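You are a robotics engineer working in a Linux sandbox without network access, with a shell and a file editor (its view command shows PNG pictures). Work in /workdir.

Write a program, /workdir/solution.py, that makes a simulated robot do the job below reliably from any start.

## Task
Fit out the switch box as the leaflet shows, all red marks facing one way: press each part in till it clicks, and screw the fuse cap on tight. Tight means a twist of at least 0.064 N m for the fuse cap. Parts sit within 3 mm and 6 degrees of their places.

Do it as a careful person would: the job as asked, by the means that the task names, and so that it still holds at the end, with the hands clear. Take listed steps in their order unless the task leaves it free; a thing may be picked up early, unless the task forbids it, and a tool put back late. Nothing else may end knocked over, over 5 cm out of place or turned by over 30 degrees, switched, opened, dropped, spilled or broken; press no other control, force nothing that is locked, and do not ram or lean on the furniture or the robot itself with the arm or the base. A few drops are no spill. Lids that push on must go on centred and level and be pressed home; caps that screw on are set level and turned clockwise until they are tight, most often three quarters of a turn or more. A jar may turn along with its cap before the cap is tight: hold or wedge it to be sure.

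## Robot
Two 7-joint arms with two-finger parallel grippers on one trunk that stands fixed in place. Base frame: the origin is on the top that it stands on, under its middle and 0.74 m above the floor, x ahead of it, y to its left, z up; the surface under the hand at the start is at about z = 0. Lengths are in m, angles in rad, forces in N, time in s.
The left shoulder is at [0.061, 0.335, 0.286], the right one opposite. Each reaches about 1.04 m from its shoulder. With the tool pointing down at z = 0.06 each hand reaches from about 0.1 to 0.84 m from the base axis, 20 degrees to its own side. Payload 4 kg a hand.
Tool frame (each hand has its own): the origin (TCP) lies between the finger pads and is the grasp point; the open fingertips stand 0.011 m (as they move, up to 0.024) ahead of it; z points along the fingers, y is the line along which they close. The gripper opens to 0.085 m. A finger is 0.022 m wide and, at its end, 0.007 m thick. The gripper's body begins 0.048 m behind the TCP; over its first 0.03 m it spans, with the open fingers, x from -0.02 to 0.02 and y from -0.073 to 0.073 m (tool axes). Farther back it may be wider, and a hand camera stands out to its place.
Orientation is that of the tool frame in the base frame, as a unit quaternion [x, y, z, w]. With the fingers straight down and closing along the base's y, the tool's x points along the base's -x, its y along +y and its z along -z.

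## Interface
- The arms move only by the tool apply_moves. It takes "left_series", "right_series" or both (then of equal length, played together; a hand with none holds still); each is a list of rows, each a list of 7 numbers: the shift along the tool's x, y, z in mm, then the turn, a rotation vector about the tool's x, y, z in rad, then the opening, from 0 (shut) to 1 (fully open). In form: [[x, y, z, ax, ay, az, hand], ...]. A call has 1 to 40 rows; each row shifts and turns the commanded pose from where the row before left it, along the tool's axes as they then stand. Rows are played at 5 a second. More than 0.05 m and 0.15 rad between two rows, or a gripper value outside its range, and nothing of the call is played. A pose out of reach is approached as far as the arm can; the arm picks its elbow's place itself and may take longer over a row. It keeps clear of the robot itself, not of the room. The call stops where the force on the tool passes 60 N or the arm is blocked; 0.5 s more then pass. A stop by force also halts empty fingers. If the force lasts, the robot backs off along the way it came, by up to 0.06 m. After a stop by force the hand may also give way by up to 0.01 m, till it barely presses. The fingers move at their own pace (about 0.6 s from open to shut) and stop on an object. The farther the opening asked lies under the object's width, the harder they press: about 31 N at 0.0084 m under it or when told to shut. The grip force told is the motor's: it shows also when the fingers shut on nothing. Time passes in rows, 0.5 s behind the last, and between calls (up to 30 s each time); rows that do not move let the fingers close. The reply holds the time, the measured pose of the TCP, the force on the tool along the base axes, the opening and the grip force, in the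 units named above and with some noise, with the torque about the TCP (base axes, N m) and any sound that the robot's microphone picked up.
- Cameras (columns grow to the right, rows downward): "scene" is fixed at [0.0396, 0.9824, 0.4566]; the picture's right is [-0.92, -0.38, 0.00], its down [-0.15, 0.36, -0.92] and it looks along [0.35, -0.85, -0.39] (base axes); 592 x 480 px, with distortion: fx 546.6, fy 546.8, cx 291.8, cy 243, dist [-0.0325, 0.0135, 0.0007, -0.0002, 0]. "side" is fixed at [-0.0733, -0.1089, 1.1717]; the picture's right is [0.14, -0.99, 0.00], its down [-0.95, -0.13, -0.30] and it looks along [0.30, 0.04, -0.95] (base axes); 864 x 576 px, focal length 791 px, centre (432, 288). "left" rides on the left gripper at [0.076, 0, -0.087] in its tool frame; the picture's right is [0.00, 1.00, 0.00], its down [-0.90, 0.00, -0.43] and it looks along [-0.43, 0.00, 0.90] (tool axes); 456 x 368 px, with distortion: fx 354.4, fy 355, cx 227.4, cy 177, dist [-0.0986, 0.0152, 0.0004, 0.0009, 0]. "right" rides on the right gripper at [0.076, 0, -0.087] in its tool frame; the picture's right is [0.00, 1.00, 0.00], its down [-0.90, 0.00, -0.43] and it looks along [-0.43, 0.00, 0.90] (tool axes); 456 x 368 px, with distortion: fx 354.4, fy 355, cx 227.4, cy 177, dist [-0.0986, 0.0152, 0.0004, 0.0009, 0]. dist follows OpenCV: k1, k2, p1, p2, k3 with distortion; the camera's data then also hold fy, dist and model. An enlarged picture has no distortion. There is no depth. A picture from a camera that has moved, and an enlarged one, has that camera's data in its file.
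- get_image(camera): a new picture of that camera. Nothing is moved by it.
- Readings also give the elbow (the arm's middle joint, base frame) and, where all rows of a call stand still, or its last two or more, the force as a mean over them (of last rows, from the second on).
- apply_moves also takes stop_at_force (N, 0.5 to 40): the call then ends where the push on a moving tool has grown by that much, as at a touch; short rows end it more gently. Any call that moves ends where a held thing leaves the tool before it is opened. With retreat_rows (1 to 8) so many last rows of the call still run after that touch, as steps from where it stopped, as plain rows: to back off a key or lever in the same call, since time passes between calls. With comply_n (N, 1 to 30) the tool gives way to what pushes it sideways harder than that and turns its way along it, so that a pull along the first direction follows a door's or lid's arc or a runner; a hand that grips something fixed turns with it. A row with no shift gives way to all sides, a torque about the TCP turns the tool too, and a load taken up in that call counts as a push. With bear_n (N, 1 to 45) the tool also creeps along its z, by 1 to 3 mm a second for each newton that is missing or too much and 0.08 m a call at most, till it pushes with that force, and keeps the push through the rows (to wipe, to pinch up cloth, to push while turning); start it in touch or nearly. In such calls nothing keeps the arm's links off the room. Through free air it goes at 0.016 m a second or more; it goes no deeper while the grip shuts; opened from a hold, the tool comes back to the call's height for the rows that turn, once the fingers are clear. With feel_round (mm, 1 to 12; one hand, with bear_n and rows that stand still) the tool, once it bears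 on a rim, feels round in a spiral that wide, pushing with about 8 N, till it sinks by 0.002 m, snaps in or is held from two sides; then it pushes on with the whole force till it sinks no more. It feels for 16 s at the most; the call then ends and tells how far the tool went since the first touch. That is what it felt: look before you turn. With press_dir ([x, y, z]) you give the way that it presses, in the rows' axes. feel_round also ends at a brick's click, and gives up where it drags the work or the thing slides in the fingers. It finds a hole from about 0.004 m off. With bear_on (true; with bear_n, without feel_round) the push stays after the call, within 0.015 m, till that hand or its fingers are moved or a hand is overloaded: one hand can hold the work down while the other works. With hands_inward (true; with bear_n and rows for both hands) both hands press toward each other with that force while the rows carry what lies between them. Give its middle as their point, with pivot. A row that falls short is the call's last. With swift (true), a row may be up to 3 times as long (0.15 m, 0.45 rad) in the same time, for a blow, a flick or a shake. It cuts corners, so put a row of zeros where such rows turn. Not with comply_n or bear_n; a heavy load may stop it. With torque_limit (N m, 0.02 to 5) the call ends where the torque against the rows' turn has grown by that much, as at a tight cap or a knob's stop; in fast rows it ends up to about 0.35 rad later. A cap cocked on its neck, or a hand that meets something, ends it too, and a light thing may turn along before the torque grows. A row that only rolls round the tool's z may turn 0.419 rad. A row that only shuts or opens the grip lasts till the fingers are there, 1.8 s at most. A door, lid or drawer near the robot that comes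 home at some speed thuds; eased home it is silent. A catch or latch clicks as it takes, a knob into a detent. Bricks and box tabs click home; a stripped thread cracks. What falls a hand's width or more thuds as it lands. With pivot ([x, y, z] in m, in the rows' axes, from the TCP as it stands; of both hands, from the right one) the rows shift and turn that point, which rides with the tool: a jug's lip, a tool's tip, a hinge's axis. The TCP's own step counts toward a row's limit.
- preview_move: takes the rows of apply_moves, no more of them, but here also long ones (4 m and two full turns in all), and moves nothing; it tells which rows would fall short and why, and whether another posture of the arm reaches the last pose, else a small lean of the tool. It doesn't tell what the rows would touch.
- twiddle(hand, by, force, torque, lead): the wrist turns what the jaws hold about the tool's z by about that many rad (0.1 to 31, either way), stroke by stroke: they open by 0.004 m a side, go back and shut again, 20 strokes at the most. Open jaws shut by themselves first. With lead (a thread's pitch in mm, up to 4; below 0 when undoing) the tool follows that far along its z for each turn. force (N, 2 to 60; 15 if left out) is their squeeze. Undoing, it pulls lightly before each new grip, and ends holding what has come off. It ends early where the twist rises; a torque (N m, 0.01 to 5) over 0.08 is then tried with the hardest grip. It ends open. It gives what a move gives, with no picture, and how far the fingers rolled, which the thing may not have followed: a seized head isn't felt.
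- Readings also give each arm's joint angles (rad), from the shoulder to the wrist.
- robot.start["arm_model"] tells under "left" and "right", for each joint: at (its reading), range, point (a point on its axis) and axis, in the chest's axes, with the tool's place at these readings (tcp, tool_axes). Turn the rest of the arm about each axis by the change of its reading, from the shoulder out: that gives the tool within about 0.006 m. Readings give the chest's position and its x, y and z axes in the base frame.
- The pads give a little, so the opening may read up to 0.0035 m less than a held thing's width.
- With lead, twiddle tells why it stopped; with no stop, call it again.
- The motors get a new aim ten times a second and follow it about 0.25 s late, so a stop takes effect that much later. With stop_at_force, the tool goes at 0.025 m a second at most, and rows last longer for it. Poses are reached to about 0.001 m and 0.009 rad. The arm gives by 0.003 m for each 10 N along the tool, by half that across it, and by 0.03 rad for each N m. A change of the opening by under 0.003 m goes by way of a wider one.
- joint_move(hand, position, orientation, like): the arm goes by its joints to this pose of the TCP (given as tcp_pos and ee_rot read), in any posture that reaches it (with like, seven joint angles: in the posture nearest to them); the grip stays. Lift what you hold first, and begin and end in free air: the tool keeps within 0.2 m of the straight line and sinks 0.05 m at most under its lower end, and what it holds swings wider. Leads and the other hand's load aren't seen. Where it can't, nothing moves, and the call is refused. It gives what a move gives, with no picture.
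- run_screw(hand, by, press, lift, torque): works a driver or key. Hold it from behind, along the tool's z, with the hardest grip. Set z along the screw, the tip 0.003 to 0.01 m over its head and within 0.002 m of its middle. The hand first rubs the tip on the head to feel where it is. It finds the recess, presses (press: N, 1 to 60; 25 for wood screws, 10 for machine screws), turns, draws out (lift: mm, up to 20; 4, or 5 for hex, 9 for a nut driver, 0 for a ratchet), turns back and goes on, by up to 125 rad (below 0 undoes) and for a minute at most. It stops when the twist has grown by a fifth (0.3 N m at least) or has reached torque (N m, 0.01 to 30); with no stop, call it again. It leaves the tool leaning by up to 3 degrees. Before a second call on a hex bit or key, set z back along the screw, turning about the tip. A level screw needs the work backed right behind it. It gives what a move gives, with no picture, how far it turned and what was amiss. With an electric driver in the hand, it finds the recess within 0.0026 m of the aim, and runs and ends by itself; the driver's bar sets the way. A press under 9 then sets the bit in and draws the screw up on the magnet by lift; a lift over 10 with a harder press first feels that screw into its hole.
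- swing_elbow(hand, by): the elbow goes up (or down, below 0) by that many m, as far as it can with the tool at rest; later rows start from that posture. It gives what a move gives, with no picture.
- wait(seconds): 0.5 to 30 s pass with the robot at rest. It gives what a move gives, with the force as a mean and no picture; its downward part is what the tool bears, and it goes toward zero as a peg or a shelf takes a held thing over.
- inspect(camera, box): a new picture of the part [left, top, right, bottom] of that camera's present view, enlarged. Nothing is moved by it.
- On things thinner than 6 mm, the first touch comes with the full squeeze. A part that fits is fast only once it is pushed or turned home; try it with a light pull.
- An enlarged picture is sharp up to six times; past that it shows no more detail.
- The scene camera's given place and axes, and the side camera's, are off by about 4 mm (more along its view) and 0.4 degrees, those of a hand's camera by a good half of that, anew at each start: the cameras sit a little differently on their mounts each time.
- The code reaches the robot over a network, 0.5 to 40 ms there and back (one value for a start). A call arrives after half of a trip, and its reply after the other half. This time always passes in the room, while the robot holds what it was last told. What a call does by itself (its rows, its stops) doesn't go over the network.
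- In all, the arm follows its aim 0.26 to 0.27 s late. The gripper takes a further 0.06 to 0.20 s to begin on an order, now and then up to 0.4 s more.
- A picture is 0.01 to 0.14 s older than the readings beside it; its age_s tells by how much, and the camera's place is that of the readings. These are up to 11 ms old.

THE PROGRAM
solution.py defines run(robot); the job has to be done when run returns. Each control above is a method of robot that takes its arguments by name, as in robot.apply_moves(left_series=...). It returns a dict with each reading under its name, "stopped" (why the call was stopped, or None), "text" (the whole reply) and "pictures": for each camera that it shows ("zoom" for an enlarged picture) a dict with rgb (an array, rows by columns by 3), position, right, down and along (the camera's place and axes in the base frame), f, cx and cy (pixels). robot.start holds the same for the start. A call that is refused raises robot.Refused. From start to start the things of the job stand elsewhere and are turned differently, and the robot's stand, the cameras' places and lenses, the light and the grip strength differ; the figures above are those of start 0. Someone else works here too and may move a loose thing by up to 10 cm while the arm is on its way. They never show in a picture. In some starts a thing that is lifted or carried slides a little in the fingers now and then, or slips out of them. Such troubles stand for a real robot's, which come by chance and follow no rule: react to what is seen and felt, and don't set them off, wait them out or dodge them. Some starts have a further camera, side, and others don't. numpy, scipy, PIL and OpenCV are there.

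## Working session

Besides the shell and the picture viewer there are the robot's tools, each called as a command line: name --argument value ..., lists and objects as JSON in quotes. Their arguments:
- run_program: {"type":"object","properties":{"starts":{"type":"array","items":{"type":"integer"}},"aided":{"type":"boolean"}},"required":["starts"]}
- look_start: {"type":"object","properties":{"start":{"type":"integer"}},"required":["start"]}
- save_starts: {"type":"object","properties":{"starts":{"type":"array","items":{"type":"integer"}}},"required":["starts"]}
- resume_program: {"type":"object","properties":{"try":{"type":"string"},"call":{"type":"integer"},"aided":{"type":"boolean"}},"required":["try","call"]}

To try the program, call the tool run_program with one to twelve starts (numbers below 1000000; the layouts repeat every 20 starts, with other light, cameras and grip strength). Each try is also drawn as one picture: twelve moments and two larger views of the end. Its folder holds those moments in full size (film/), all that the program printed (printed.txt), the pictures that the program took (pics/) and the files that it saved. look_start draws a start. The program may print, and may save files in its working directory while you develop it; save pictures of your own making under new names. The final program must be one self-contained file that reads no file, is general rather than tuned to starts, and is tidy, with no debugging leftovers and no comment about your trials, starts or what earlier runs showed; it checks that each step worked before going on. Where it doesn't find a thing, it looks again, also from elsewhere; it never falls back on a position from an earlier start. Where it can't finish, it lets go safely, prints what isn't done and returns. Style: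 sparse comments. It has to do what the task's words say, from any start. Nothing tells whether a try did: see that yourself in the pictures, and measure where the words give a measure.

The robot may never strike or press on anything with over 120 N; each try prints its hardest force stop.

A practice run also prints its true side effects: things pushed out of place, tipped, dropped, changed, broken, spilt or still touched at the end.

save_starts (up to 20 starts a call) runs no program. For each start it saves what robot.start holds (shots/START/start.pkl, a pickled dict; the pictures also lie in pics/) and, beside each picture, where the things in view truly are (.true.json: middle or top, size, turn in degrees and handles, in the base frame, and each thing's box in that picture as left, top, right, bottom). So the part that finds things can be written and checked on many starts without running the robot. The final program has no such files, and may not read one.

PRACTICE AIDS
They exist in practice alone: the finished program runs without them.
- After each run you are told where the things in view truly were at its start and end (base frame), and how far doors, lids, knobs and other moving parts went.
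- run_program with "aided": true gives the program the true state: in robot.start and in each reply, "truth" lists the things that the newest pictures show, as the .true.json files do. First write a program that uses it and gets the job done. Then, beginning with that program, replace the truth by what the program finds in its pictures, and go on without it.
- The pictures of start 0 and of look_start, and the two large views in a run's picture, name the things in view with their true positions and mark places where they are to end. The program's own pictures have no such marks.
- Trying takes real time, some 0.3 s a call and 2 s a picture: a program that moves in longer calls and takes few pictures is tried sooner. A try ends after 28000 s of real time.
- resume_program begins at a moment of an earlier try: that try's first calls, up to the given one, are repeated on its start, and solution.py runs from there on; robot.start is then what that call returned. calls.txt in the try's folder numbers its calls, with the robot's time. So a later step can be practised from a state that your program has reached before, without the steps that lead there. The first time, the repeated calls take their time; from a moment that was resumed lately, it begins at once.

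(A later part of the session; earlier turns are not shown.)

```bash
cd /workdir && cat src/find.py
```

```text
from parts import *

_k = np.arange(120) + 0.5
DIRECTIONS = np.c_[np.sqrt(1 - (1 - _k / 60) ** 2)[:, None] * np.c_[np.cos(2.39996 * _k), np.sin(2.39996 * _k)], 1 - _k / 60]
SPOTS, EDGES, EDGE_WIDTH = 50, 70, 5


def spread(weights, n):
    return np.searchsorted(np.cumsum(weights), (np.arange(n) + 0.5) / n * weights.sum())


def template(shape, k):
    """Rows of point, normal or tangent, paint and weight for the shape as seen from direction k."""
    if k not in shape.templates:
        eye = shape.middle + 0.5 * DIRECTIONS[k]
        (i, area), j = shape.spots_seen(eye), shape.edges_seen(eye)
        length = shape.length[j] * np.linalg.norm(np.cross(shape.tangent[j], DIRECTIONS[k]), axis=1)
        i, j = i[spread(area, SPOTS)], j[spread(length, EDGES)]
        shape.templates[k] = np.r_[
            np.c_[shape.spot[i], shape.normal[i], shape.paint[i], np.full(SPOTS, area.sum() / SPOTS)],
            np.c_[shape.point[j], shape.tangent[j], np.zeros(EDGES), np.full(EDGES, EDGE_WIDTH * length.sum() / EDGES)]].astype(np.float32)
    return shape.templates[k]


def rate(shape, view, T, blur):
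    """Evidence in mm2 for each of the poses T."""
    if len(T) > 5000:
        return np.concatenate([rate(shape, view, some, blur) for some in np.array_split(T, len(T) // 4000 + 1)])
    halvings = int(np.clip(round(np.log2(0.5 * blur * view.f / view.eye[2])), 0, 3))
    maps, shrink = view.evidence()[halvings], 0.5 ** halvings
    C = (inv(view.T) @ T).astype(np.float32)
    bins = np.argmax(-np.einsum('nab,na->nb', C[:, :3, :3], C[:, :3, 3] + C[:, :3, :3] @ shape.middle) @ DIRECTIONS.T, axis=1)
    score = np.zeros(len(T))
    for k in np.unique(bins):
        rows, n = template(shape, k), np.flatnonzero(bins == k)
        R = C[n, :3, :3]
        P = R @ rows[:, :3].T + C[n, :3, 3:]
        xy = P[:, :2] / np.maximum(P[:, 2:], 0.01)
        t = R @ rows[SPOTS:, 3:6].T
        t = t[:, :2] - xy[:, :, SPOTS:] * t[:, 2:]
        layer = np.c_[8 + rows[:SPOTS, 6].astype(int) + (T[n, 2, :3] @ rows[:SPOTS, 3:6].T < 0.5),
                      (np.arctan2(t[:, 1], t[:, 0]) * (8 / np.pi) + 12.5).astype(int) % 8]
        u, v = (np.clip((xy[:, a] * view.f + view.centre[a] + 0.5) * shrink + 1, 0, maps.shape[1 - a] - 1).astype(int) for a in (0, 1))
        score[n] = (maps[v, u, layer] @ rows[:, 7] - NEUTRAL * rows[:, 7].sum()) / 255
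    return score


def novelty(shape, view, T):
    """How much speaks for the shape at T that nothing known accounts for; 0 if nothing does."""
    rows = template(shape, np.argmax(DIRECTIONS @ (apply(inv(T), view.eye) - shape.middle)))
    return rate(shape, view, T[None], 0.002)[0] / rows[:, 7].sum()


def distinct(shape, T, score, count):
    x = T[:, :3, 0]
    side = {1: x, 2: 0.5 * (x[:, :, None] * x[:, None]).reshape(-1, 9)}.get(shape.symmetry, x[:, :0])
    key = np.c_[(T[:, :3, :3] @ shape.middle + T[:, :3, 3]) / shape.radius, T[:, :3, 2], side]
    score, kept = score.copy(), []
    while len(kept) < count and score.max() > -np.inf:
        kept.append(np.argmax(score))
        score[np.linalg.norm(key - key[kept[-1]], axis=1) < 0.6] = -np.inf
    return T[kept]


def search(shape, views, T, step, upright, count=6):
    """The best few poses near the given ones, which lie about a step apart."""
    rng = np.random.default_rng(0)
    score = sum(rate(shape, v, T, step) for v in views)
    T = distinct(shape, T, score, count)
    n = 50 if upright else 150
    while step > 1.2 * MM:
        turn = rng.normal(0, min(step / shape.radius, 0.25) * 0.8, (len(T), n, 3)) * (Z if upright else 1)
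        shift = rng.normal(0, step * 0.6, (len(T), n, 3)) * (X + Y)
        shift += rng.normal(0, step * (not upright), (len(T), n, 1)) * unit(views[-1].eye - T[:, None, :3, 3])
        turn[:, 0] = shift[:, 0] = 0
        tries = np.repeat(T[:, None], n, 1)
        tries[..., :3, :3] = Rot.from_rotvec(turn.reshape(-1, 3)).as_matrix().reshape(len(T), n, 3, 3) @ T[:, None, :3, :3]
        tries[..., :3, 3] += shift + (T[:, None, :3, :3] - tries[..., :3, :3]) @ shape.middle
        step *= 0.7
        score = sum(rate(shape, v, tries.reshape(-1, 4, 4), step) for v in views).reshape(len(T), n)
        T = tries[np.arange(len(T)), score.argmax(1)]
    order = np.argsort(-score.max(1))
    return T[order], score.max(1)[order]


def turns(shape, step, upright):
    """Orientations that move the shape's far corners by about a step from one to the next."""
    n = int(np.clip(np.pi * shape.radius / step, 12, 40)) // 4 * 4
    if upright:
        return rot(Z, np.arange(max(n // shape.symmetry, 1)) * 2 * np.pi / n)
    spins = rot(Z, np.arange(12 // shape.symmetry) * np.pi / 6)
    ups = DIRECTIONS[::3] * [1, 1, 1]
    leans = Rot.from_rotvec(unit(np.cross(Z, ups)) * np.arccos(ups[:, 2:])).as_matrix()
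    return (leans[:, None] @ spins).reshape(-1, 3, 3)


def resting(shape, R, places):
    """Poses with each orientation, resting at each place."""
    T = np.tile(np.eye(4), (len(R), len(places), 1, 1))
    T[..., :3, :3] = R[:, None]
    T[..., :3, 3] = places - np.c_[(R @ shape.middle)[:, :2], (R[:, 2] @ shape.corners.T).min(1)][:, None]
    return T.reshape(-1, 4, 4)


def verdict(shape, views, T):
    """How well the pictures bear out outline, paint and marks, from 0 to 1; the area seen in mm2; and its share of the whole."""
    edges, length = support(shape, views, T)
    seen, whole = [], 0
    for view in views:
        i, area = shape.spots_seen(apply(inv(T), view.eye))
        P = apply(T, shape.spot[i])
        steep = shape.normal[i] @ T[2, :3] < 0.5
        area = area * np.where(steep, 0.5, 1)
        whole += area.sum()
        seen.append((area * view.shows(P), LIKENESS[view.pick(view.colour, P), shape.paint[i] + steep], shape.paint[i]))
    area, likeness, paint = map(np.concatenate, zip(*seen))
    marks = area * np.isin(paint, [PAINT[name] for name in ('red', 'yellow', 'hole')])
    lacking = max(1 - 2 * (marks @ likeness + 5) / (marks.sum() + 10), 0)
    fit = (edges + area @ likeness / max(area.sum(), 1)) / 2 * (1 - 0.25 * lacking)
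    return fit, area.sum() + EDGE_WIDTH * length, area.sum() / max(whole, 1)


CELL = 0.004
GROUND = np.dstack(np.meshgrid(np.arange(-0.2, 1, CELL), np.arange(-1.1, 1.1, CELL), 0, indexing='ij')).reshape(300, -1, 3)
FLAT = (0.01, 0.01, 1e-4, 1e-4, 1e-4, 0.1)
BOX_SEEN = 0.45


def chart(views, paint, z=0):
    """For each view and ground cell: 1 where that paint shows at height z, -1 where another does, else 0."""
    return np.array([v.pick(np.where(LIKENESS[v.colour, PAINT[paint]] > 0.5, 1, -1) * v.open, GROUND + z * Z) for v in views])


def patches(mask, least):
    mask = cv2.morphologyEx(np.uint8(mask), cv2.MORPH_OPEN, np.ones((3, 3)))
    _, label, stats, _ = cv2.connectedComponentsWithStats(mask)
    return [GROUND[label == k] for k in 1 + np.argsort(-stats[1:, 4]) if stats[k, 4] * CELL ** 2 > least]


def find_table(views):
    top = (chart(views, 'wood') > 0).any(0) | (chart(views, 'blue') > 0).any(0)
    cells = patches(top, 0)[0][:, :2]
    return np.percentile(cells, [0.1, 99.9], axis=0), top


def find_leaflet(views, table, top):
    inside = ((GROUND[..., :2] > table[0]) & (GROUND[..., :2] < table[1])).all(2)
    vote = np.where(top, -2, (chart(views, 'white') > 0).any(0) * inside).astype(np.float32)
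    behind, ahead = (cv2.boxFilter(vote, -1, (round(0.42 / CELL), 10), anchor=(52, k)) for k in (0, 9))
    T = pose(rot(Z, -np.pi / 2), GROUND.reshape(-1, 3)[np.argmax(behind - 0.2 * np.maximum(ahead, -1))])
    return refine(SHAPES['leaflet'], views, T, (0.01, 0.02, 1e-4, 1e-4, 1e-4, 0.03), (12, 8, 5, 3))


def find_trays(views):
    for cells in patches(chart(views, 'blue', 0.014).sum(0) > 0, 0.04):
        centre, size, angle = cv2.minAreaRect(np.float32(cells[:, :2]))
        R = rot(Z, np.radians(angle + 90 * (size[0] > size[1])))
        yield refine(SHAPES['tray'], views, pose(R, [*centre, 0]), FLAT, (3, 2))


def find_box(shape, views, places):
    T = search(shape, views, resting(shape, turns(shape, 0.02, True), places), 0.02, True)[0][0]
    T = [refine(shape, views, T @ pose(R), FLAT, (5, 3, 2, 1)) for R in rot(Z, np.array([0, np.pi]))]
    return max(T, key=lambda T: verdict(shape, views, T)[0])
```

```bash
cd /workdir && cat src/hand.py src/see.py src/kin.py src/arm.py
```

```text
from find import *

DOWN = np.diag([-1.0, 1, -1])
WIDEST = 0.085


def tip(gap):
    """How far the fingertips stand ahead of the TCP."""
    return np.sqrt(0.05715 ** 2 - (gap / 2 - 0.0049) ** 2) - 0.0325


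@functools.lru_cache(None)
def gripper_mm(gap, whole):
    g, t = gap / 2, tip(gap * MM) / MM
    link = ((g + 2, t - 37.5), (g + 15, t - 32), (g + 32, t - 46), (61 + g / 4, -62), (61 + g / 4, -88), (10, -88), (10, -50))
    finger = [block(22, 6.5, t - 37.5, t, (0, g + 3.25)), block(14, 7, t - 37.5, t - 6.5, (0, g + 10)),
              np.array([(x, y, z) for x in (-18, 18) for y, z in link])]
    body = [block(42, 84, -105, -48), lathe((39, -140), (39, -100), n=12), lathe((48, -250), (48, -140), n=12),
            block(24, 34, -125, -83, (-45, 0)), block(66, 28, -122, -83, (66, 0)), block(44, 86, -170, -136, (56, 0))]
    shape = Shape([(s, 'black') for s in finger + [s * [1, -1, 1] for s in finger] + body * whole], step=10)
    rims = np.array([(x, side * (g + y), t) for x in (-11, -5.5, 0, 5.5, 11) for y in (0, 6.5) for side in (-1, 1)])
    shape.cloud = np.r_[rims * MM, shape.corners, shape.cloud]
    return shape


def gripper(gap, whole=True):
    return gripper_mm(int(round(gap / MM)), whole)
from hand import *

PARTS = {'pilot lamp': 1, 'narrow switch': 2, 'three-pin socket': 1, 'fan regulator': 1, 'fuse holder': 1, 'two-pin socket': 1,
         'wide switch': 1, 'frame': 2, 'fuse': 1, 'knob': 1, 'fuse cap': 1, 'adaptor': 1, 'night lamp': 1}
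FREE = (0.004, 0.004, 0.004, 0.15, 0.15, 0.15)
LEVEL = (0.004, 0.004, 0.003, 1e-4, 1e-4, 0.1)
FINE = (2, 1.2, 0.7, 0.5)


class Thing:
    def __init__(self, kind, T, fit=1.0, views=()):
        self.kind, self.shape, self.T, self.fit, self.views = kind, SHAPES[kind], T, fit, list(views)
        self.sure = fit > (0.9, 0.78 if self.upright else 1, 0.68, 0.63)[len(views)]
        self.worth, self.looks, self.failed = 0, 0, []

    @property
    def middle(self):
        return apply(self.T, self.shape.middle)

    @property
    def corners(self):
        return apply(self.T, self.shape.corners)

    @property
    def upright(self):
        return self.T[2, 2] > 0.996

    @property
    def solid(self):
        return self.sure or self.fit > 0.62

    def distance(self, P):
        return self.shape.distance(apply(inv(self.T), P))

    def failures(self, arm, G):
        """How often a grasp like each of G has gone wrong with this arm."""
        return sum((np.abs(self.T @ G - T)[:, :3, :3].max((1, 2)) < 0.3) * 1.0 for by, T in self.failed if by is arm)


def judged(kind, T, views, slack, axes=np.eye(3)):
    """The thing of this kind that fits the pictures best near pose T. A frame's brown is too like wood to count in full."""
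    T = refine(SHAPES[kind], views, T, slack, FINE, axes)
    fit, area, share = verdict(SHAPES[kind], views, T)
    fit *= 1.17 if kind == 'frame' else 1
    thing = Thing(kind, T, fit * min(1, 0.4 + 0.7 * share), views)
    thing.worth = (fit - (0.55 if thing.upright else 0.58)) * area
    return thing


def bare(view):
    wood, blue, brown = (LIKENESS[view.colour, PAINT[p]] for p in ('wood', 'blue', 'brown'))
    seam = np.minimum(*(cv2.dilate(m, np.ones((5, 5))) for m in (wood, blue))) > 0.5
    return seam | (wood + blue > 0.3) & (brown < 0.7)


def unclaimed(view, things):
    free = view.open > 0
    for thing in things:
        if thing.kind != 'tray':
            margin = 0.015 if thing.kind in ('leaflet', 'trunk', 'arm base') else 0.003
            claimed = view.cover(thing.shape, thing.T, 1 + int(margin * view.f / view.eye[2]))
            if thing.kind == 'rack':
                claimed &= np.max([LIKENESS[view.colour, PAINT[p]] for p in ('cream', 'red', 'green', 'yellow', 'brown')], 0) < 0.95
            free &= ~claimed
    return free


def skin(shape, T, view):
    """Points just under the faces that the view shows, and the share of each."""
    i, area = shape.spots_seen(apply(inv(T), view.eye))
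    return apply(T, shape.spot[i] - 0.0015 * shape.normal[i]), area / max(area.sum(), 1)


def blobs(view, free, framing):
    """Points, a little above the ground, of each patch of the free pixels that is frame-coloured, or else not bare."""
    size = int(np.clip(0.003 * view.f / view.eye[2], 2, 9))
    odd = ~bare(view) & free & ((LIKENESS[view.colour, PAINT['brown']] > 0.7) == framing)
    odd = cv2.morphologyEx(np.uint8(odd), cv2.MORPH_OPEN, np.ones((size, size)))
    _, label = cv2.connectedComponents(cv2.dilate(odd, np.ones((size * (12 if framing else 1),) * 2)))
    label *= odd
    for k in 1 + np.argsort(-np.bincount(label.ravel())[1:]):
        P = view.ground(np.argwhere(label == k)[:, ::-1].astype(float), 0.015)
        if len(P) / view.scale(P.mean(0)) ** 2 > (300 if framing else 50) * MM ** 2:
            yield P


def guesses(views, P, kinds, upright, floors):
    """Kinds and poses of what shows at the points P and rests at one of the heights, the likeliest first."""
    found, view = [], views[-1]
    for kind in kinds:
        shape, step, standing = SHAPES[kind], 0.003 if kind == 'fuse' else 0.005, upright or kind == 'frame'
        places = np.concatenate([view.ground(view.project(P), z + shape.middle[2]) * (X + Y) + z * Z for z in floors])
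        if kind == 'frame':
            places = (places[::len(places) // 100 + 1, None] + np.r_[level(ring(0.027, 16), 0), level(ring(0.027, 16), 0.009)]).reshape(-1, 3)
        places = np.unique((places / [step, step, MM]).round(), axis=0) * [step, step, MM]
        R = turns(shape, step, standing)
        T, score = search(shape, views, resting(shape, R, np.random.default_rng(0).permutation(places)[:500000 // len(R)]), step, standing)
        found += [(s / shape.radius, kind, guess) for s, guess in zip(score, T)]
    return [guess[1:] for guess in sorted(found, key=lambda guess: -guess[0])]


def identify(views, P, kinds, new, earlier, floors):
    """The new thing that best explains what shows at the points P, standing if it can be; None if there is none."""
    best = None
    for upright, slack in ((True, LEVEL), (False, FREE)):
        starts = itertools.islice((guess for guess in guesses(views, P, kinds, upright, floors) if new(*guess)), 10)
        things = [thing for thing in (judged(*guess, views, slack) for guess in starts) if new(thing.kind, thing.T)]
        for thing in earlier:
            if thing.upright == upright:
                things.append(judged(thing.kind, thing.T, views, slack))
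                things[-1].worth += 0.03 * abs(things[-1].worth)
        if things:
            top = max(things, key=lambda thing: thing.worth)
            if top.shape.symmetry == 1:
                things += [judged(top.kind, top.T @ pose(rot(Z, k * np.pi / 2)), views, slack) for k in (1, 2, 3)]
            best = max(things + [best] * bool(best), key=lambda thing: thing.worth)
        if best and best.fit > 0.8:
            break
    return best


def striped(T, view):
    """The knob's pose turned to where its red stripe points."""
    face = np.c_[np.mgrid[-13:13:0.2, -13:13:0.2].reshape(2, -1).T * MM, np.full(130 ** 2, 0.0169)]
    red = face[LIKENESS[view.pick(view.colour, apply(T, face)), PAINT['red']] > 0.5, :2]
    if len(red) < 300:
        return T
    axis = np.linalg.eigh(np.cov(red.T))[1][:, 1]
    x, y = axis * np.sign(axis @ red.mean(0))
    return T @ pose(rot(Z, np.arctan2(-x, y)))


def overturned(shape, T):
    return T @ pose(rot(X, np.pi), 2 * shape.middle[2] * Z)


def twins(shape, T, fine=False):
    """The poses in which the shape looks as at T."""
    n = 360 if fine and shape.symmetry > 2 else shape.symmetry
    return np.array([T @ pose(R) for R in rot(Z, np.arange(n) * 2 * np.pi / n)])
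from geom import *


class Chain:
    """Kinematics of one arm, for many postures at once."""

    def __init__(self, model, chest):
        self.range = np.array(model['range'])
        self.axis, self.point = np.array(model['axis'], float), np.array(model['point']) + chest
        self.axis /= np.linalg.norm(self.axis, axis=1)[:, None]
        self.tool = pose(Rot.from_matrix(np.array(model['tool_axes']).T).as_matrix(), np.array(model['tcp']) + chest)
        links = self.links(-np.array([model['at']]))[0]
        self.point = np.einsum('jab,jb->ja', links[:, :3, :3], self.point) + links[:, :3, 3]
        self.axis = np.einsum('jab,jb->ja', links[:, :3, :3], self.axis)
        self.tool = links[6] @ self.tool
        self.sign = np.sign(self.axis[:, 1] + self.axis[:, 2])
        self.shoulder = np.r_[self.point[0, :2], self.point[1, 2]]
        self.upper, self.fore, self.hand = np.diff([*self.point[[1, 3, 5], 2], self.tool[2, 3]])

    def links(self, q):
        out, T = np.empty((len(q), 7, 4, 4)), np.eye(4)
        for j in range(7):
            E = np.tile(np.eye(4), (len(q), 1, 1))
            E[:, :3, :3] = rot(self.axis[j], q[:, j])
            E[:, :3, 3] = self.point[j] - E[:, :3, :3] @ self.point[j]
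            out[:, j] = T = T @ E
        return out

    def solve(self, T):
        """Elbow-up postures for tool poses T, and which of them are valid."""
        Y, Z = np.eye(3)[1:]
        w = T[:, :3, 3] - self.hand * T[:, :3, 2] - self.shoulder
        d = np.linalg.norm(w, axis=1)
        a, b = self.upper, self.fore
        q = np.zeros((len(T), 7))
        q[:, 0] = np.arctan2(w[:, 1], w[:, 0])
        q[:, 3] = np.arccos(np.clip((d * d - a * a - b * b) / (2 * a * b), -0.9, 0.99))
        q[:, 1] = np.arccos(w[:, 2] / d) - np.arctan2(b * np.sin(q[:, 3]), a + b * np.cos(q[:, 3]))
        W = (rot(Z, q[:, 0]) @ rot(Y, q[:, 1] + q[:, 3])).transpose(0, 2, 1) @ T[:, :3, :3] @ self.tool[:3, :3].T
        q[:, 4] = np.arctan(W[:, 1, 2] / (W[:, 0, 2] + 1e-12))
        W = rot(Z, -q[:, 4]) @ W
        q[:, 5] = np.arctan2(W[:, 0, 2], W[:, 2, 2])
        q[:, 6] = np.arctan2(W[:, 1, 0], W[:, 1, 1])
        q *= self.sign
        for _ in range(5):
            L = self.links(q)
            now = L[:, 6] @ self.tool
            err = np.c_[T[:, :3, 3] - now[:, :3, 3],
                        0.3 * Rot.from_matrix(T[:, :3, :3] @ now[:, :3, :3].transpose(0, 2, 1)).as_rotvec()]
            ax = np.einsum('njab,jb->nja', L[:, :, :3, :3], self.axis)
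            pt = np.einsum('njab,jb->nja', L[:, :, :3, :3], self.point) + L[:, :, :3, 3]
            J = np.concatenate([np.cross(ax, now[:, None, :3, 3] - pt), 0.3 * ax], 2)
            q += (J @ np.linalg.solve(J.transpose(0, 2, 1) @ J + 1e-5 * np.eye(6), err[..., None]))[..., 0]
        q[:, 6] = (q[:, 6] + np.pi) % (2 * np.pi) - np.pi
        ok = (np.linalg.norm(err, axis=1) < 1e-3) & (q > self.range[:, 0] + 0.04).all(1) & (q < self.range[:, 1] - 0.04).all(1)
        return q, ok
from see import *
from kin import *

STILL = [0, 0, 0, 0, 0, 0]
SLIP_ALARM = 'left the tool'
# Balls that cover an arm: shares of foot, shoulder, elbow, wrist and TCP, and radius.
BALLS = np.array([[1 - s, s, 0, 0, 0, 0.055] for s in (0.2, 0.45, 0.7, 1)] + [[0, 1 - s, s, 0, 0, 0.06] for s in np.arange(1, 7) / 6]
                 + [[0, 0, 1 - s, s, 0, 0.055] for s in np.arange(1, 6) / 5] + [[0, 0, 0, 1 - s, s, 0.05] for s in (0.2, 0.4)]
                 + [[0, 0, 0, 0.35, 0.65, 0.11], [0, 0, 0, 0.05, 0.95, 0.07]])


class Trouble(Exception):
    pass


class Arm:
    """One arm with its gripper and camera."""

    def __init__(self, robot, hand, readings):
        self.robot, self.hand, self.readings = robot, hand, readings
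        self.chain = Chain(robot.start['arm_model'][hand], np.array(robot.start['chest position']))
        self.lens = robot.start['pictures'][hand]
        self.camera, self.mount = inv(self.T) @ View(self.lens).given, np.eye(4)
        self.aim, self.opening, self.home = self.T, WIDEST, None
        self.held = self.grasp = self.origin = None

    def read(self, name):
        return np.array(self.readings[f'{self.hand}_{name}'])

    @property
    def T(self):
        return pose(Rot.from_quat(self.read('ee_rot')).as_matrix(), self.read('tcp_pos'))

    @property
    def q(self):
        return self.read('joint angles')

    @property
    def gap(self):
        return float(self.read('finger_gap'))

    @property
    def span(self):
        """The width of the held part between the fingers."""
        return np.ptp(self.held.shape.corners @ self.grasp[:3, 1])

    @property
    def holding(self):
        return bool(self.held) and self.gap > max(self.span - 0.0055, 0.0012)

    def call(self, control, **arguments):
        """Runs a control, counts the latches heard to take or give, and tells why it stopped, if it did."""
        try:
            reply = getattr(self.robot, control)(**arguments)
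        except self.robot.Refused as refusal:
            raise Trouble(f'{control} refused: {refusal}') from None
        self.readings.update(reply)
        heard = ' '.join(line for line in reply['text'].splitlines() if line.startswith('heard'))
        self.readings['clicks'] += heard.count('snap') - heard.count('pop')
        if self.held:
            self.held.T = self.T @ inv(self.grasp)
            if not self.holding:
                self.aim = self.T
                raise Trouble(f'the {self.held.kind} slipped out of the fingers')
        return reply['stopped']

    def rows(self, rows, **options):
        series = [[*map(float, row), self.opening / WIDEST] for row in rows]
        stopped = self.call('apply_moves', **{f'{self.hand}_series': series}, **options)
        for row in rows:
            self.aim = self.aim @ pose(Rot.from_rotvec(row[3:]).as_matrix(), np.array(row[:3]) * MM)
        if stopped or 'bear_n' in options:
            self.aim = self.T
        return stopped

    def line(self, T, step=0.03, **options):
        D = inv(self.aim) @ T
        turn = rotvec(D[:3, :3])
        n = min(int(max(np.linalg.norm(D[:3, 3]) / step, np.linalg.norm(turn) / 0.14)) + 1, 40)
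        stopped = self.rows([[*Rot.from_rotvec(-turn * i / n).apply(D[:3, 3]) / n / MM, *turn / n] for i in range(n)], **options)
        return self.line(T, step, **options) if SLIP_ALARM in (stopped or '') else stopped

    def bear(self, force, rows=6, **options):
        """Pushes straight down, giving way sideways unless other options are given."""
        self.rows([STILL] * rows, bear_n=force, press_dir=(-self.T[2, :3]).tolist(), **options or {'comply_n': 1})

    def grip(self, opening):
        if opening != self.opening:
            self.opening = float(np.clip(opening, 0, WIDEST))
            self.rows([STILL])

    def go(self, T, q=None):
        if q is None:
            (q,), (valid,) = self.chain.solve(T[None])
            if not valid:
                raise Trouble('out of reach')
        stopped = self.call('joint_move', hand=self.hand, position=T[:3, 3].tolist(), like=q.tolist(),
                            orientation=Rot.from_matrix(T[:3, :3]).as_quat().tolist())
        self.aim = self.T if stopped else T
        if SLIP_ALARM in (stopped or ''):
            self.go(T, q)
        elif stopped:
            raise Trouble(stopped)

    def picture(self, P=None, pad=0):
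        """An undistorted picture of the whole view, or an enlarged one of the points P."""
        size = np.array(self.lens['rgb'].shape[1::-1])
        low, high = np.zeros(2), size
        if P is not None:
            c = apply(inv(self.T @ self.camera @ self.mount), P)
            x = np.clip(c[:, :2] / c[:, 2:], -1, 1)
            uv = x * (1 + self.lens.get('dist', [0])[0] * (x ** 2).sum(1, keepdims=True)) * self.lens['f'] + [self.lens['cx'], self.lens['cy']]
            pad = pad / c[:, 2].mean() * self.lens['f']
            low, high = np.clip(uv.min(0) - pad, 0, size - 40), np.clip(uv.max(0) + pad, 40, size)
        return View(self.robot.inspect(camera=self.hand, box=[int(v) for v in (*low, *high)])['pictures']['zoom'], self.mount)

    def body(self, q):
        """The centres of the arm's balls and the tool's poses in postures q."""
        L = self.chain.links(q)
        T = L[:, 6] @ self.chain.tool
        joints = [L[:, j, :3, :3] @ self.chain.point[j] + L[:, j, :3, 3] for j in (1, 3, 5)]
        return BALLS[:, :5] @ np.stack([joints[0] * (X + Y), *joints, T[:, :3, 3]], 1), T

    def outline(self):
        """Points on the gripper and on what it holds, in the tool's frame."""
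        cloud = gripper(self.gap).cloud
        return np.r_[cloud, apply(inv(self.grasp), self.held.shape.corners)] if self.held else cloud
```

```bash
cd /workdir && cat src/room.py src/plan.py
```

```text
from arm import *

HIGH = 0.125
SHELF_DEPTH, SHELF_HEIGHT = 0.25, 0.75


def carried(T, P):
    return P @ T[..., :3, :3].swapaxes(-1, -2) + T[..., None, :3, 3]


def backed(T, distance):
    return T @ pose(p=-distance * Z)


def lifted(T, height):
    T = T.copy()
    T[..., 2, 3] += height
    return T


def aloft(T, outline):
    """The tool's poses raised till hand and load pass over all that lies on the table."""
    return lifted(T, np.maximum(HIGH - carried(T, outline)[..., 2].min(-1), 0))


def shortest(length, passable):
    """The shortest way from node 0 to node 1 by passable edges, which are only checked as needed."""
    passable = functools.lru_cache(None)(passable)
    for _ in range(400):
        way, before = [0], dijkstra(length, indices=1, return_predecessors=True)[1]
        while before[way[-1]] >= 0:
            way.append(before[way[-1]])
        blocked = next((edge for edge in zip(way, way[1:]) if not passable(*edge)), None)
        if not blocked:
            return way if way[-1] == 1 else None
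        length[blocked] = length[blocked[::-1]] = np.inf


class Room:
    """What stands where, and how the arms get about in it."""

    def __init__(self, robot):
        self.readings = dict(robot.start, clicks=0)
        self.arms = [Arm(robot, hand, self.readings) for hand in ('left', 'right')]
        self.things = [Thing('trunk', np.eye(4))] + [Thing('arm base', pose(p=arm.chain.shoulder * (X + Y))) for arm in self.arms]
        self.table, self.box, self.active = np.array([[-1.0, -1], [1, 1]]), None, self.arms[0]

    @property
    def clicks(self):
        return self.readings['clicks']

    def of(self, *kinds):
        return [thing for thing in self.things if thing.kind in kinds]

    def floor(self, p):
        return 0.004 * any(np.abs(apply(inv(tray.T), p)).max() < 0.155 for tray in self.of('tray'))

    def other(self, arm):
        return self.arms[arm is self.arms[0]]

    def spare(self, arm, q, outline):
        """For each posture, the least distance from walls, tall things and the robot itself."""
        other = self.other(arm)
        balls, T = arm.body(q)
        P = np.concatenate([balls[:, 5:-2], carried(T, outline)], 1)
        r = np.r_[BALLS[5:-2, 5], np.zeros(len(outline))]
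        x, y, z = np.moveaxis(P, 2, 0)
        (_, right), (back, left) = self.table
        room = [back - 0.01 - x, y - right - 0.01, left + 0.05 - y, np.maximum(back - SHELF_DEPTH - x, SHELF_HEIGHT - z), z - 0.05 + (r == 0)]
        for thing in self.of('leaflet', 'trunk'):
            room.append(thing.distance(P.reshape(-1, 3)).reshape(x.shape))
        there = other.body((other.q if other.home is None else other.home[1])[None])[0][0]
        room.append((np.linalg.norm(P[:, :, None] - there, axis=3) - BALLS[:, 5]).min(2))
        room.append((np.linalg.norm(P[:, :, None] - balls[:, None, :8], axis=3) - BALLS[:8, 5]).min(2) - 0.015 + (np.arange(len(r)) < 8))
        return (np.min(room, 0) - r).min(1)

    def clearance(self, T, gap, skip=None):
        """The least distance of the gripper at pose T from the table and the things on it."""
        hand = gripper(gap)
        points = apply(T, hand.cloud)
        least = points[:, 2].min()
        for thing in self.things:
            if thing is not skip and thing.solid and np.linalg.norm(thing.middle - T[:3, 3]) < thing.shape.radius + 0.26:
                P = apply(inv(T) @ thing.T, thing.shape.cloud)
                P = P[((P > hand.corners.min(0) - 0.01) & (P < hand.corners.max(0) + 0.01)).all(1)]
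                near = points[np.linalg.norm(points - thing.middle, axis=1) < thing.shape.radius + 0.01]
                least = min(least, hand.distance(P).min(initial=1), thing.distance(near).min(initial=1))
        return least

    def passable(self, arm, a, b, outline, leeway):
        """Whether the straight way between two postures is clear, or at least not much tighter than its ends."""
        way = np.linspace(a, b, int(np.abs(b - a).max() / 0.08) + 3)
        P = carried(arm.body(way)[1], outline)
        bow, low = np.linalg.norm(P[:, 0] - np.linspace(P[0, 0], P[-1, 0], len(P)), axis=1).max(), P[..., 2].min(1)
        if bow > 0.19 or low.min() < max(min(HIGH, low[0], low[-1]) - 0.02, min(low[0], low[-1]) - 0.045):
            return False
        spare = self.spare(arm, way, outline)
        return spare.min() > min(0.02, spare[0] - leeway, spare[-1] - leeway)

    def route(self, arm, T):
        """A short clear way by the joints to pose T, as poses with their postures; None if none is found."""
        chain, outline, rng = arm.chain, arm.outline(), np.random.default_rng(0)
        ends = np.array([arm.T, T] + [lifted(end, h) for end in (arm.T, T) for h in (0.08, 0.18)])
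        known, valid = chain.solve(ends)
        if not valid[1]:
            return None
        known[0], valid[0] = arm.q, True
        hubs = np.tile(chain.solve(pose(DOWN, chain.shoulder + [0.3, 0, 0.04])[None])[0], (9, 1))
        hubs[:, 0], hubs[:, 6] = np.linspace(-2, 2, 9), known[:2, 6].mean()
        for count, leeway in ((0, 0.003), (100, 0.003), (300, 0.012)):
            mixed = rng.dirichlet([1, 1, 1], count) @ [*known[:2], hubs[4]] + rng.normal(0, [0.5, 0.3, 0, 0.3, 0.1, 0.3, 0.2], (count, 7))
            q = np.r_[known[valid], hubs, mixed.clip(*(chain.range + [0.1, -0.1]).T)]
            poses = np.r_[ends[valid], arm.body(q[valid.sum():])[1]]
            keep = (self.spare(arm, q, outline) > 0.02) & (carried(poses, outline)[..., 2].min(1) > HIGH - 0.001)
            keep[:valid.sum()] = True
            q, poses = q[keep], poses[keep]
            way = shortest(np.abs(q[:, None] - q).max(2) + 0.3, lambda i, j: self.passable(arm, q[i], q[j], outline, leeway))
            if way:
                return [(poses[i], q[i]) for i in way[1:]]

    def rise(self, arm):
        T = aloft(arm.aim, arm.outline())
        if T[2, 3] > arm.aim[2, 3] + 0.003 and arm.line(T):
            raise Trouble(arm.readings['stopped'])

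    def move(self, arm, T):
        self.rise(arm)
        way = self.route(arm, T)
        if not way:
            raise Trouble('no clear way')
        for step in way:
            arm.go(*step)

    def park(self, arm):
        if arm.home is not None and np.abs(arm.q - arm.home[1]).max() > 0.1:
            self.move(arm, arm.home[0])

    def travel(self, arm, T):
        """Brings the tool to T from above, with the other arm out of the way."""
        self.park(self.other(arm))
        self.active = arm
        above = aloft(T, arm.outline())
        self.move(arm, above)
        if above[2, 3] > T[2, 3] + 0.001:
            arm.go(T)

    def choose_homes(self):
        for arm, side in zip(self.arms, (1, -1)):
            R = rot(Z, side * np.linspace(0, 1.6, 17))
            T = np.array([pose(turn @ rot(Z, np.pi) @ DOWN, arm.chain.shoulder + turn @ [0.26, 0, 0.04]) for turn in R])
            q, valid = arm.chain.solve(T)
            away = np.minimum(np.linalg.norm(T[:, :2, 3] - self.box.middle[:2], axis=1), 0.5) - 0.001 * np.arange(len(T))
            k = np.argmax(away - 10 * np.maximum(0.04 - self.spare(arm, q, arm.outline()), 0) - 10 * ~valid)
            arm.home = T[k], q[k]
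from room import *

# Heights of the grip above the foot (mm), and the most that the tool may lean while it fits the part (degrees).
HOLDS = {kind: ([25.5], 20) for kind in PARTS} | {'frame': ([8.5], 20), 'fuse': ([25.5], 90), 'knob': ([9.5], 20), 'fuse cap': ([12.5, 17.5], 0),
                                                  'adaptor': ([32.5, 39], 60), 'night lamp': ([26.5, 31], 60)}
LEANS = np.radians([0, -8, 8, -16, 16, *range(30, 181, 15), *range(-165, -20, 15)])
# How far the fingertips reach past the point gripped, how far aside on the pads it lies (mm), and how little that is liked.
BITES, CORNER_BITES = [(4.5, 0, 0), (2.5, 0, 0.4), (8, 0, 0.3)], [(1.5, -9.5, 1), (1.5, 9.5, 1)]
ROUND = ('fuse', 'knob', 'fuse cap')
STAND_OFF = 0.1


def width(part, grasp):
    return np.ptp(part.shape.corners @ grasp[..., :3, 1].T, axis=0)


def grasps(part):
    """Tool poses in the part's frame that grip it, and how little each is to be liked."""
    level_turn = np.arctan2(part.T[2, 1], part.T[2, 0]) if part.T[2, 2] < 0.99 else 0
    turns_about = level_turn + np.arange(12) * np.pi / 6 if part.kind in ROUND else np.arange(4) * np.pi / 2
    heights, bites, found = HOLDS[part.kind][0], BITES + CORNER_BITES * (part.kind == 'fuse'), []
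    for A, lean in itertools.product(rot(Z, turns_about), LEANS):
        along, across = np.ptp(part.shape.corners @ A[:, :2], axis=0)
        R = A @ rot(Y, lean) @ DOWN
        if across < 0.07 and part.T[2, :3] @ R[:, 2] < 0.05:
            for height, (depth, shift, dislike), aside in itertools.product(heights, bites, [0] if part.kind in ROUND else range(-2, 3)):
                p = height * MM * Z + A[:, 0] * aside * along / 10 + R @ [shift * MM, 0, depth * MM - tip(across)]
                found.append((pose(R, p), dislike + 0.3 * abs(aside) + abs(lean) + 0.08 * (height - heights[0])))
    return map(np.array, zip(*found))


def strain(arm, T, back):
    """How awkward it is to work at each tool pose and to come to it from back along the tool; infinite if it can't be done."""
    cost, downward = np.full(len(T), np.inf), np.flatnonzero(T[:, 2, 2] < 0.05)
    for i in np.array_split(downward, len(downward) // 4000 + 1) if len(downward) else ():
        stations = np.array([T[i], lifted(T[i], 0.11), backed(T[i], back), aloft(backed(T[i], back), gripper(WIDEST).corners)])
        q, valid = arm.chain.solve(stations.reshape(-1, 4, 4))
        q, valid = q.reshape(4, -1, 7), valid.reshape(4, -1).all(0)
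        slack = np.minimum(q - arm.chain.range[:, 0], arm.chain.range[:, 1] - q)
        slack[..., 3] = np.minimum(slack[..., 3], q[..., 3] - 0.35)
        awkward = np.arccos(-T[i, 2, 2].clip(-1, 1)) + 2 * np.maximum(0.25 - slack.min((0, 2)), 0) + 0.05 * np.abs(q[0, :, 6])
        cost[i] = np.where(valid & (np.ptp(q, axis=0).max(1) < 1), awkward, np.inf)
    return cost


class Planner:
    """Chooses the arm, the grasp and where a part is put."""

    def __init__(self, room):
        self.room = room

    def free(self, arm, T, gap, back):
        q = arm.chain.solve(np.array([T, backed(T, back), aloft(backed(T, back), gripper(WIDEST).corners)]))[0]
        return self.room.spare(arm, q[:1], gripper(gap).cloud)[0] > 0 and self.room.spare(arm, q[1:], gripper(WIDEST).cloud).min() > 0.01

    def opening(self, part, grasp):
        """How wide to open the fingers for the grasp, and the room that this leaves."""
        T, across = part.T @ grasp, width(part, grasp)
        shut = min(self.room.clearance(T, across + 0.002, part), self.room.clearance(backed(T, STAND_OFF), WIDEST) - 0.005)
        if shut < 0:
            return across, shut
        return max(((gap, min(shut, self.room.clearance(T, gap))) for gap in across + np.array([0.02, 0.014, 0.008])), key=lambda o: min(o[1], 0.006))

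    def can_put(self, arm, part, grasp, goal, least=0.0006):
        T, across = goal @ grasp, width(part, grasp)
        return all(self.room.clearance(T, gap, part) > least for gap in (across - 0.003, across + 0.007)) and self.free(arm, T, across, 0.05)

    def options(self, arms, G, cost, goals, goal_costs):
        """Arms, grasps and goals that are in reach, the best first."""
        found = []
        for arm, arm_cost in zip(arms, cost):
            i = np.flatnonzero(np.isfinite(arm_cost))
            total = arm_cost[i, None] + goal_costs + strain(arm, (goals @ G[i, None]).reshape(-1, 4, 4), 0.05).reshape(len(i), len(goals))
            found += [(total[a, b], arm, i[a], goals[b]) for a, b in np.argwhere(np.isfinite(total))]
        return sorted(found, key=lambda option: option[0])

    def transfer(self, part, goals, goal_costs, fitting):
        """The best arm, grasp and goal to take the part to one of the goals, and their cost; None if there is no way."""
        G, dislike = grasps(part)
        if fitting:
            dislike[-G[:, 2, 2] < np.cos(np.radians(HOLDS[part.kind][1] + 1))] = np.inf
        cost = [dislike + strain(arm, part.T @ G, STAND_OFF) + 0.3 * (arm is not self.room.active) + part.failures(arm, G) for arm in self.room.arms]

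        @functools.lru_cache(None)
        def tightness(arm, i):
            gap, room = self.opening(part, G[i])
            return max(0.004 - room, 0) / 0.004 if room > 0.0006 and self.free(arm, part.T @ G[i], gap, STAND_OFF) else np.inf

        best, least = None, np.inf
        for total, arm, i, goal in self.options(self.room.arms, G, cost, goals, goal_costs):
            if total >= least:
                break
            if total + tightness(arm, i) < least and self.can_put(arm, part, G[i], goal):
                least = total + tightness(arm, i)
                best = arm, G[i], goal, least
        return best

    def goal(self, arm, goals, goal_costs):
        """The best of the goals for what the arm holds. The fingers may touch down just short of it."""
        for _, _, _, goal in self.options([arm], arm.grasp[None], np.zeros((1, 1)), goals, goal_costs):
            if self.can_put(arm, arm.held, arm.grasp, lifted(goal, 0.002), -0.0005):
                return goal

    def stages(self, part, attitudes):
        """Poses in which the part can be put down on free ground that both arms reach, and their costs."""
        room = self.room
        spots = GROUND[::5, ::5].reshape(-1, 3)
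        spots = spots[((spots[:, :2] > room.table[0] + 0.1) & (spots[:, :2] < room.table[1] - 0.1)).all(1)]
        taken = np.concatenate([apply(t.T, t.shape.cloud) for t in room.things if t is not part])
        space = cKDTree(taken[taken[:, 2] > 0.006, :2]).query(spots[:, :2])[0] - part.shape.radius
        reach = np.array([np.linalg.norm(spots[:, :2] - arm.chain.shoulder[:2], axis=1) for arm in room.arms])
        cost = 5 * np.maximum(np.abs(reach - 0.46) - 0.17, 0).sum(0) + 10 * np.maximum(0.05 - space, 0) + np.where(space < 0.01, np.inf, 0)
        cost += np.linalg.norm(spots - room.box.middle, axis=1)
        goals, costs = [], []
        while len(goals) < 5 and np.isfinite(cost.min()):
            spot = spots[np.argmin(cost)]
            R = (rot(Z, np.arange(8) * np.pi / 4)[:, None] @ attitudes).reshape(-1, 3, 3)
            goals.append(resting(part.shape, R, spot[None] + room.floor(spot) * Z))
            costs.append(np.full(len(R), cost.min()))
            cost[np.linalg.norm(spots - spot, axis=1) < 0.1] = np.inf
        return np.reshape(goals, (-1, 4, 4)), np.ravel(costs)
```

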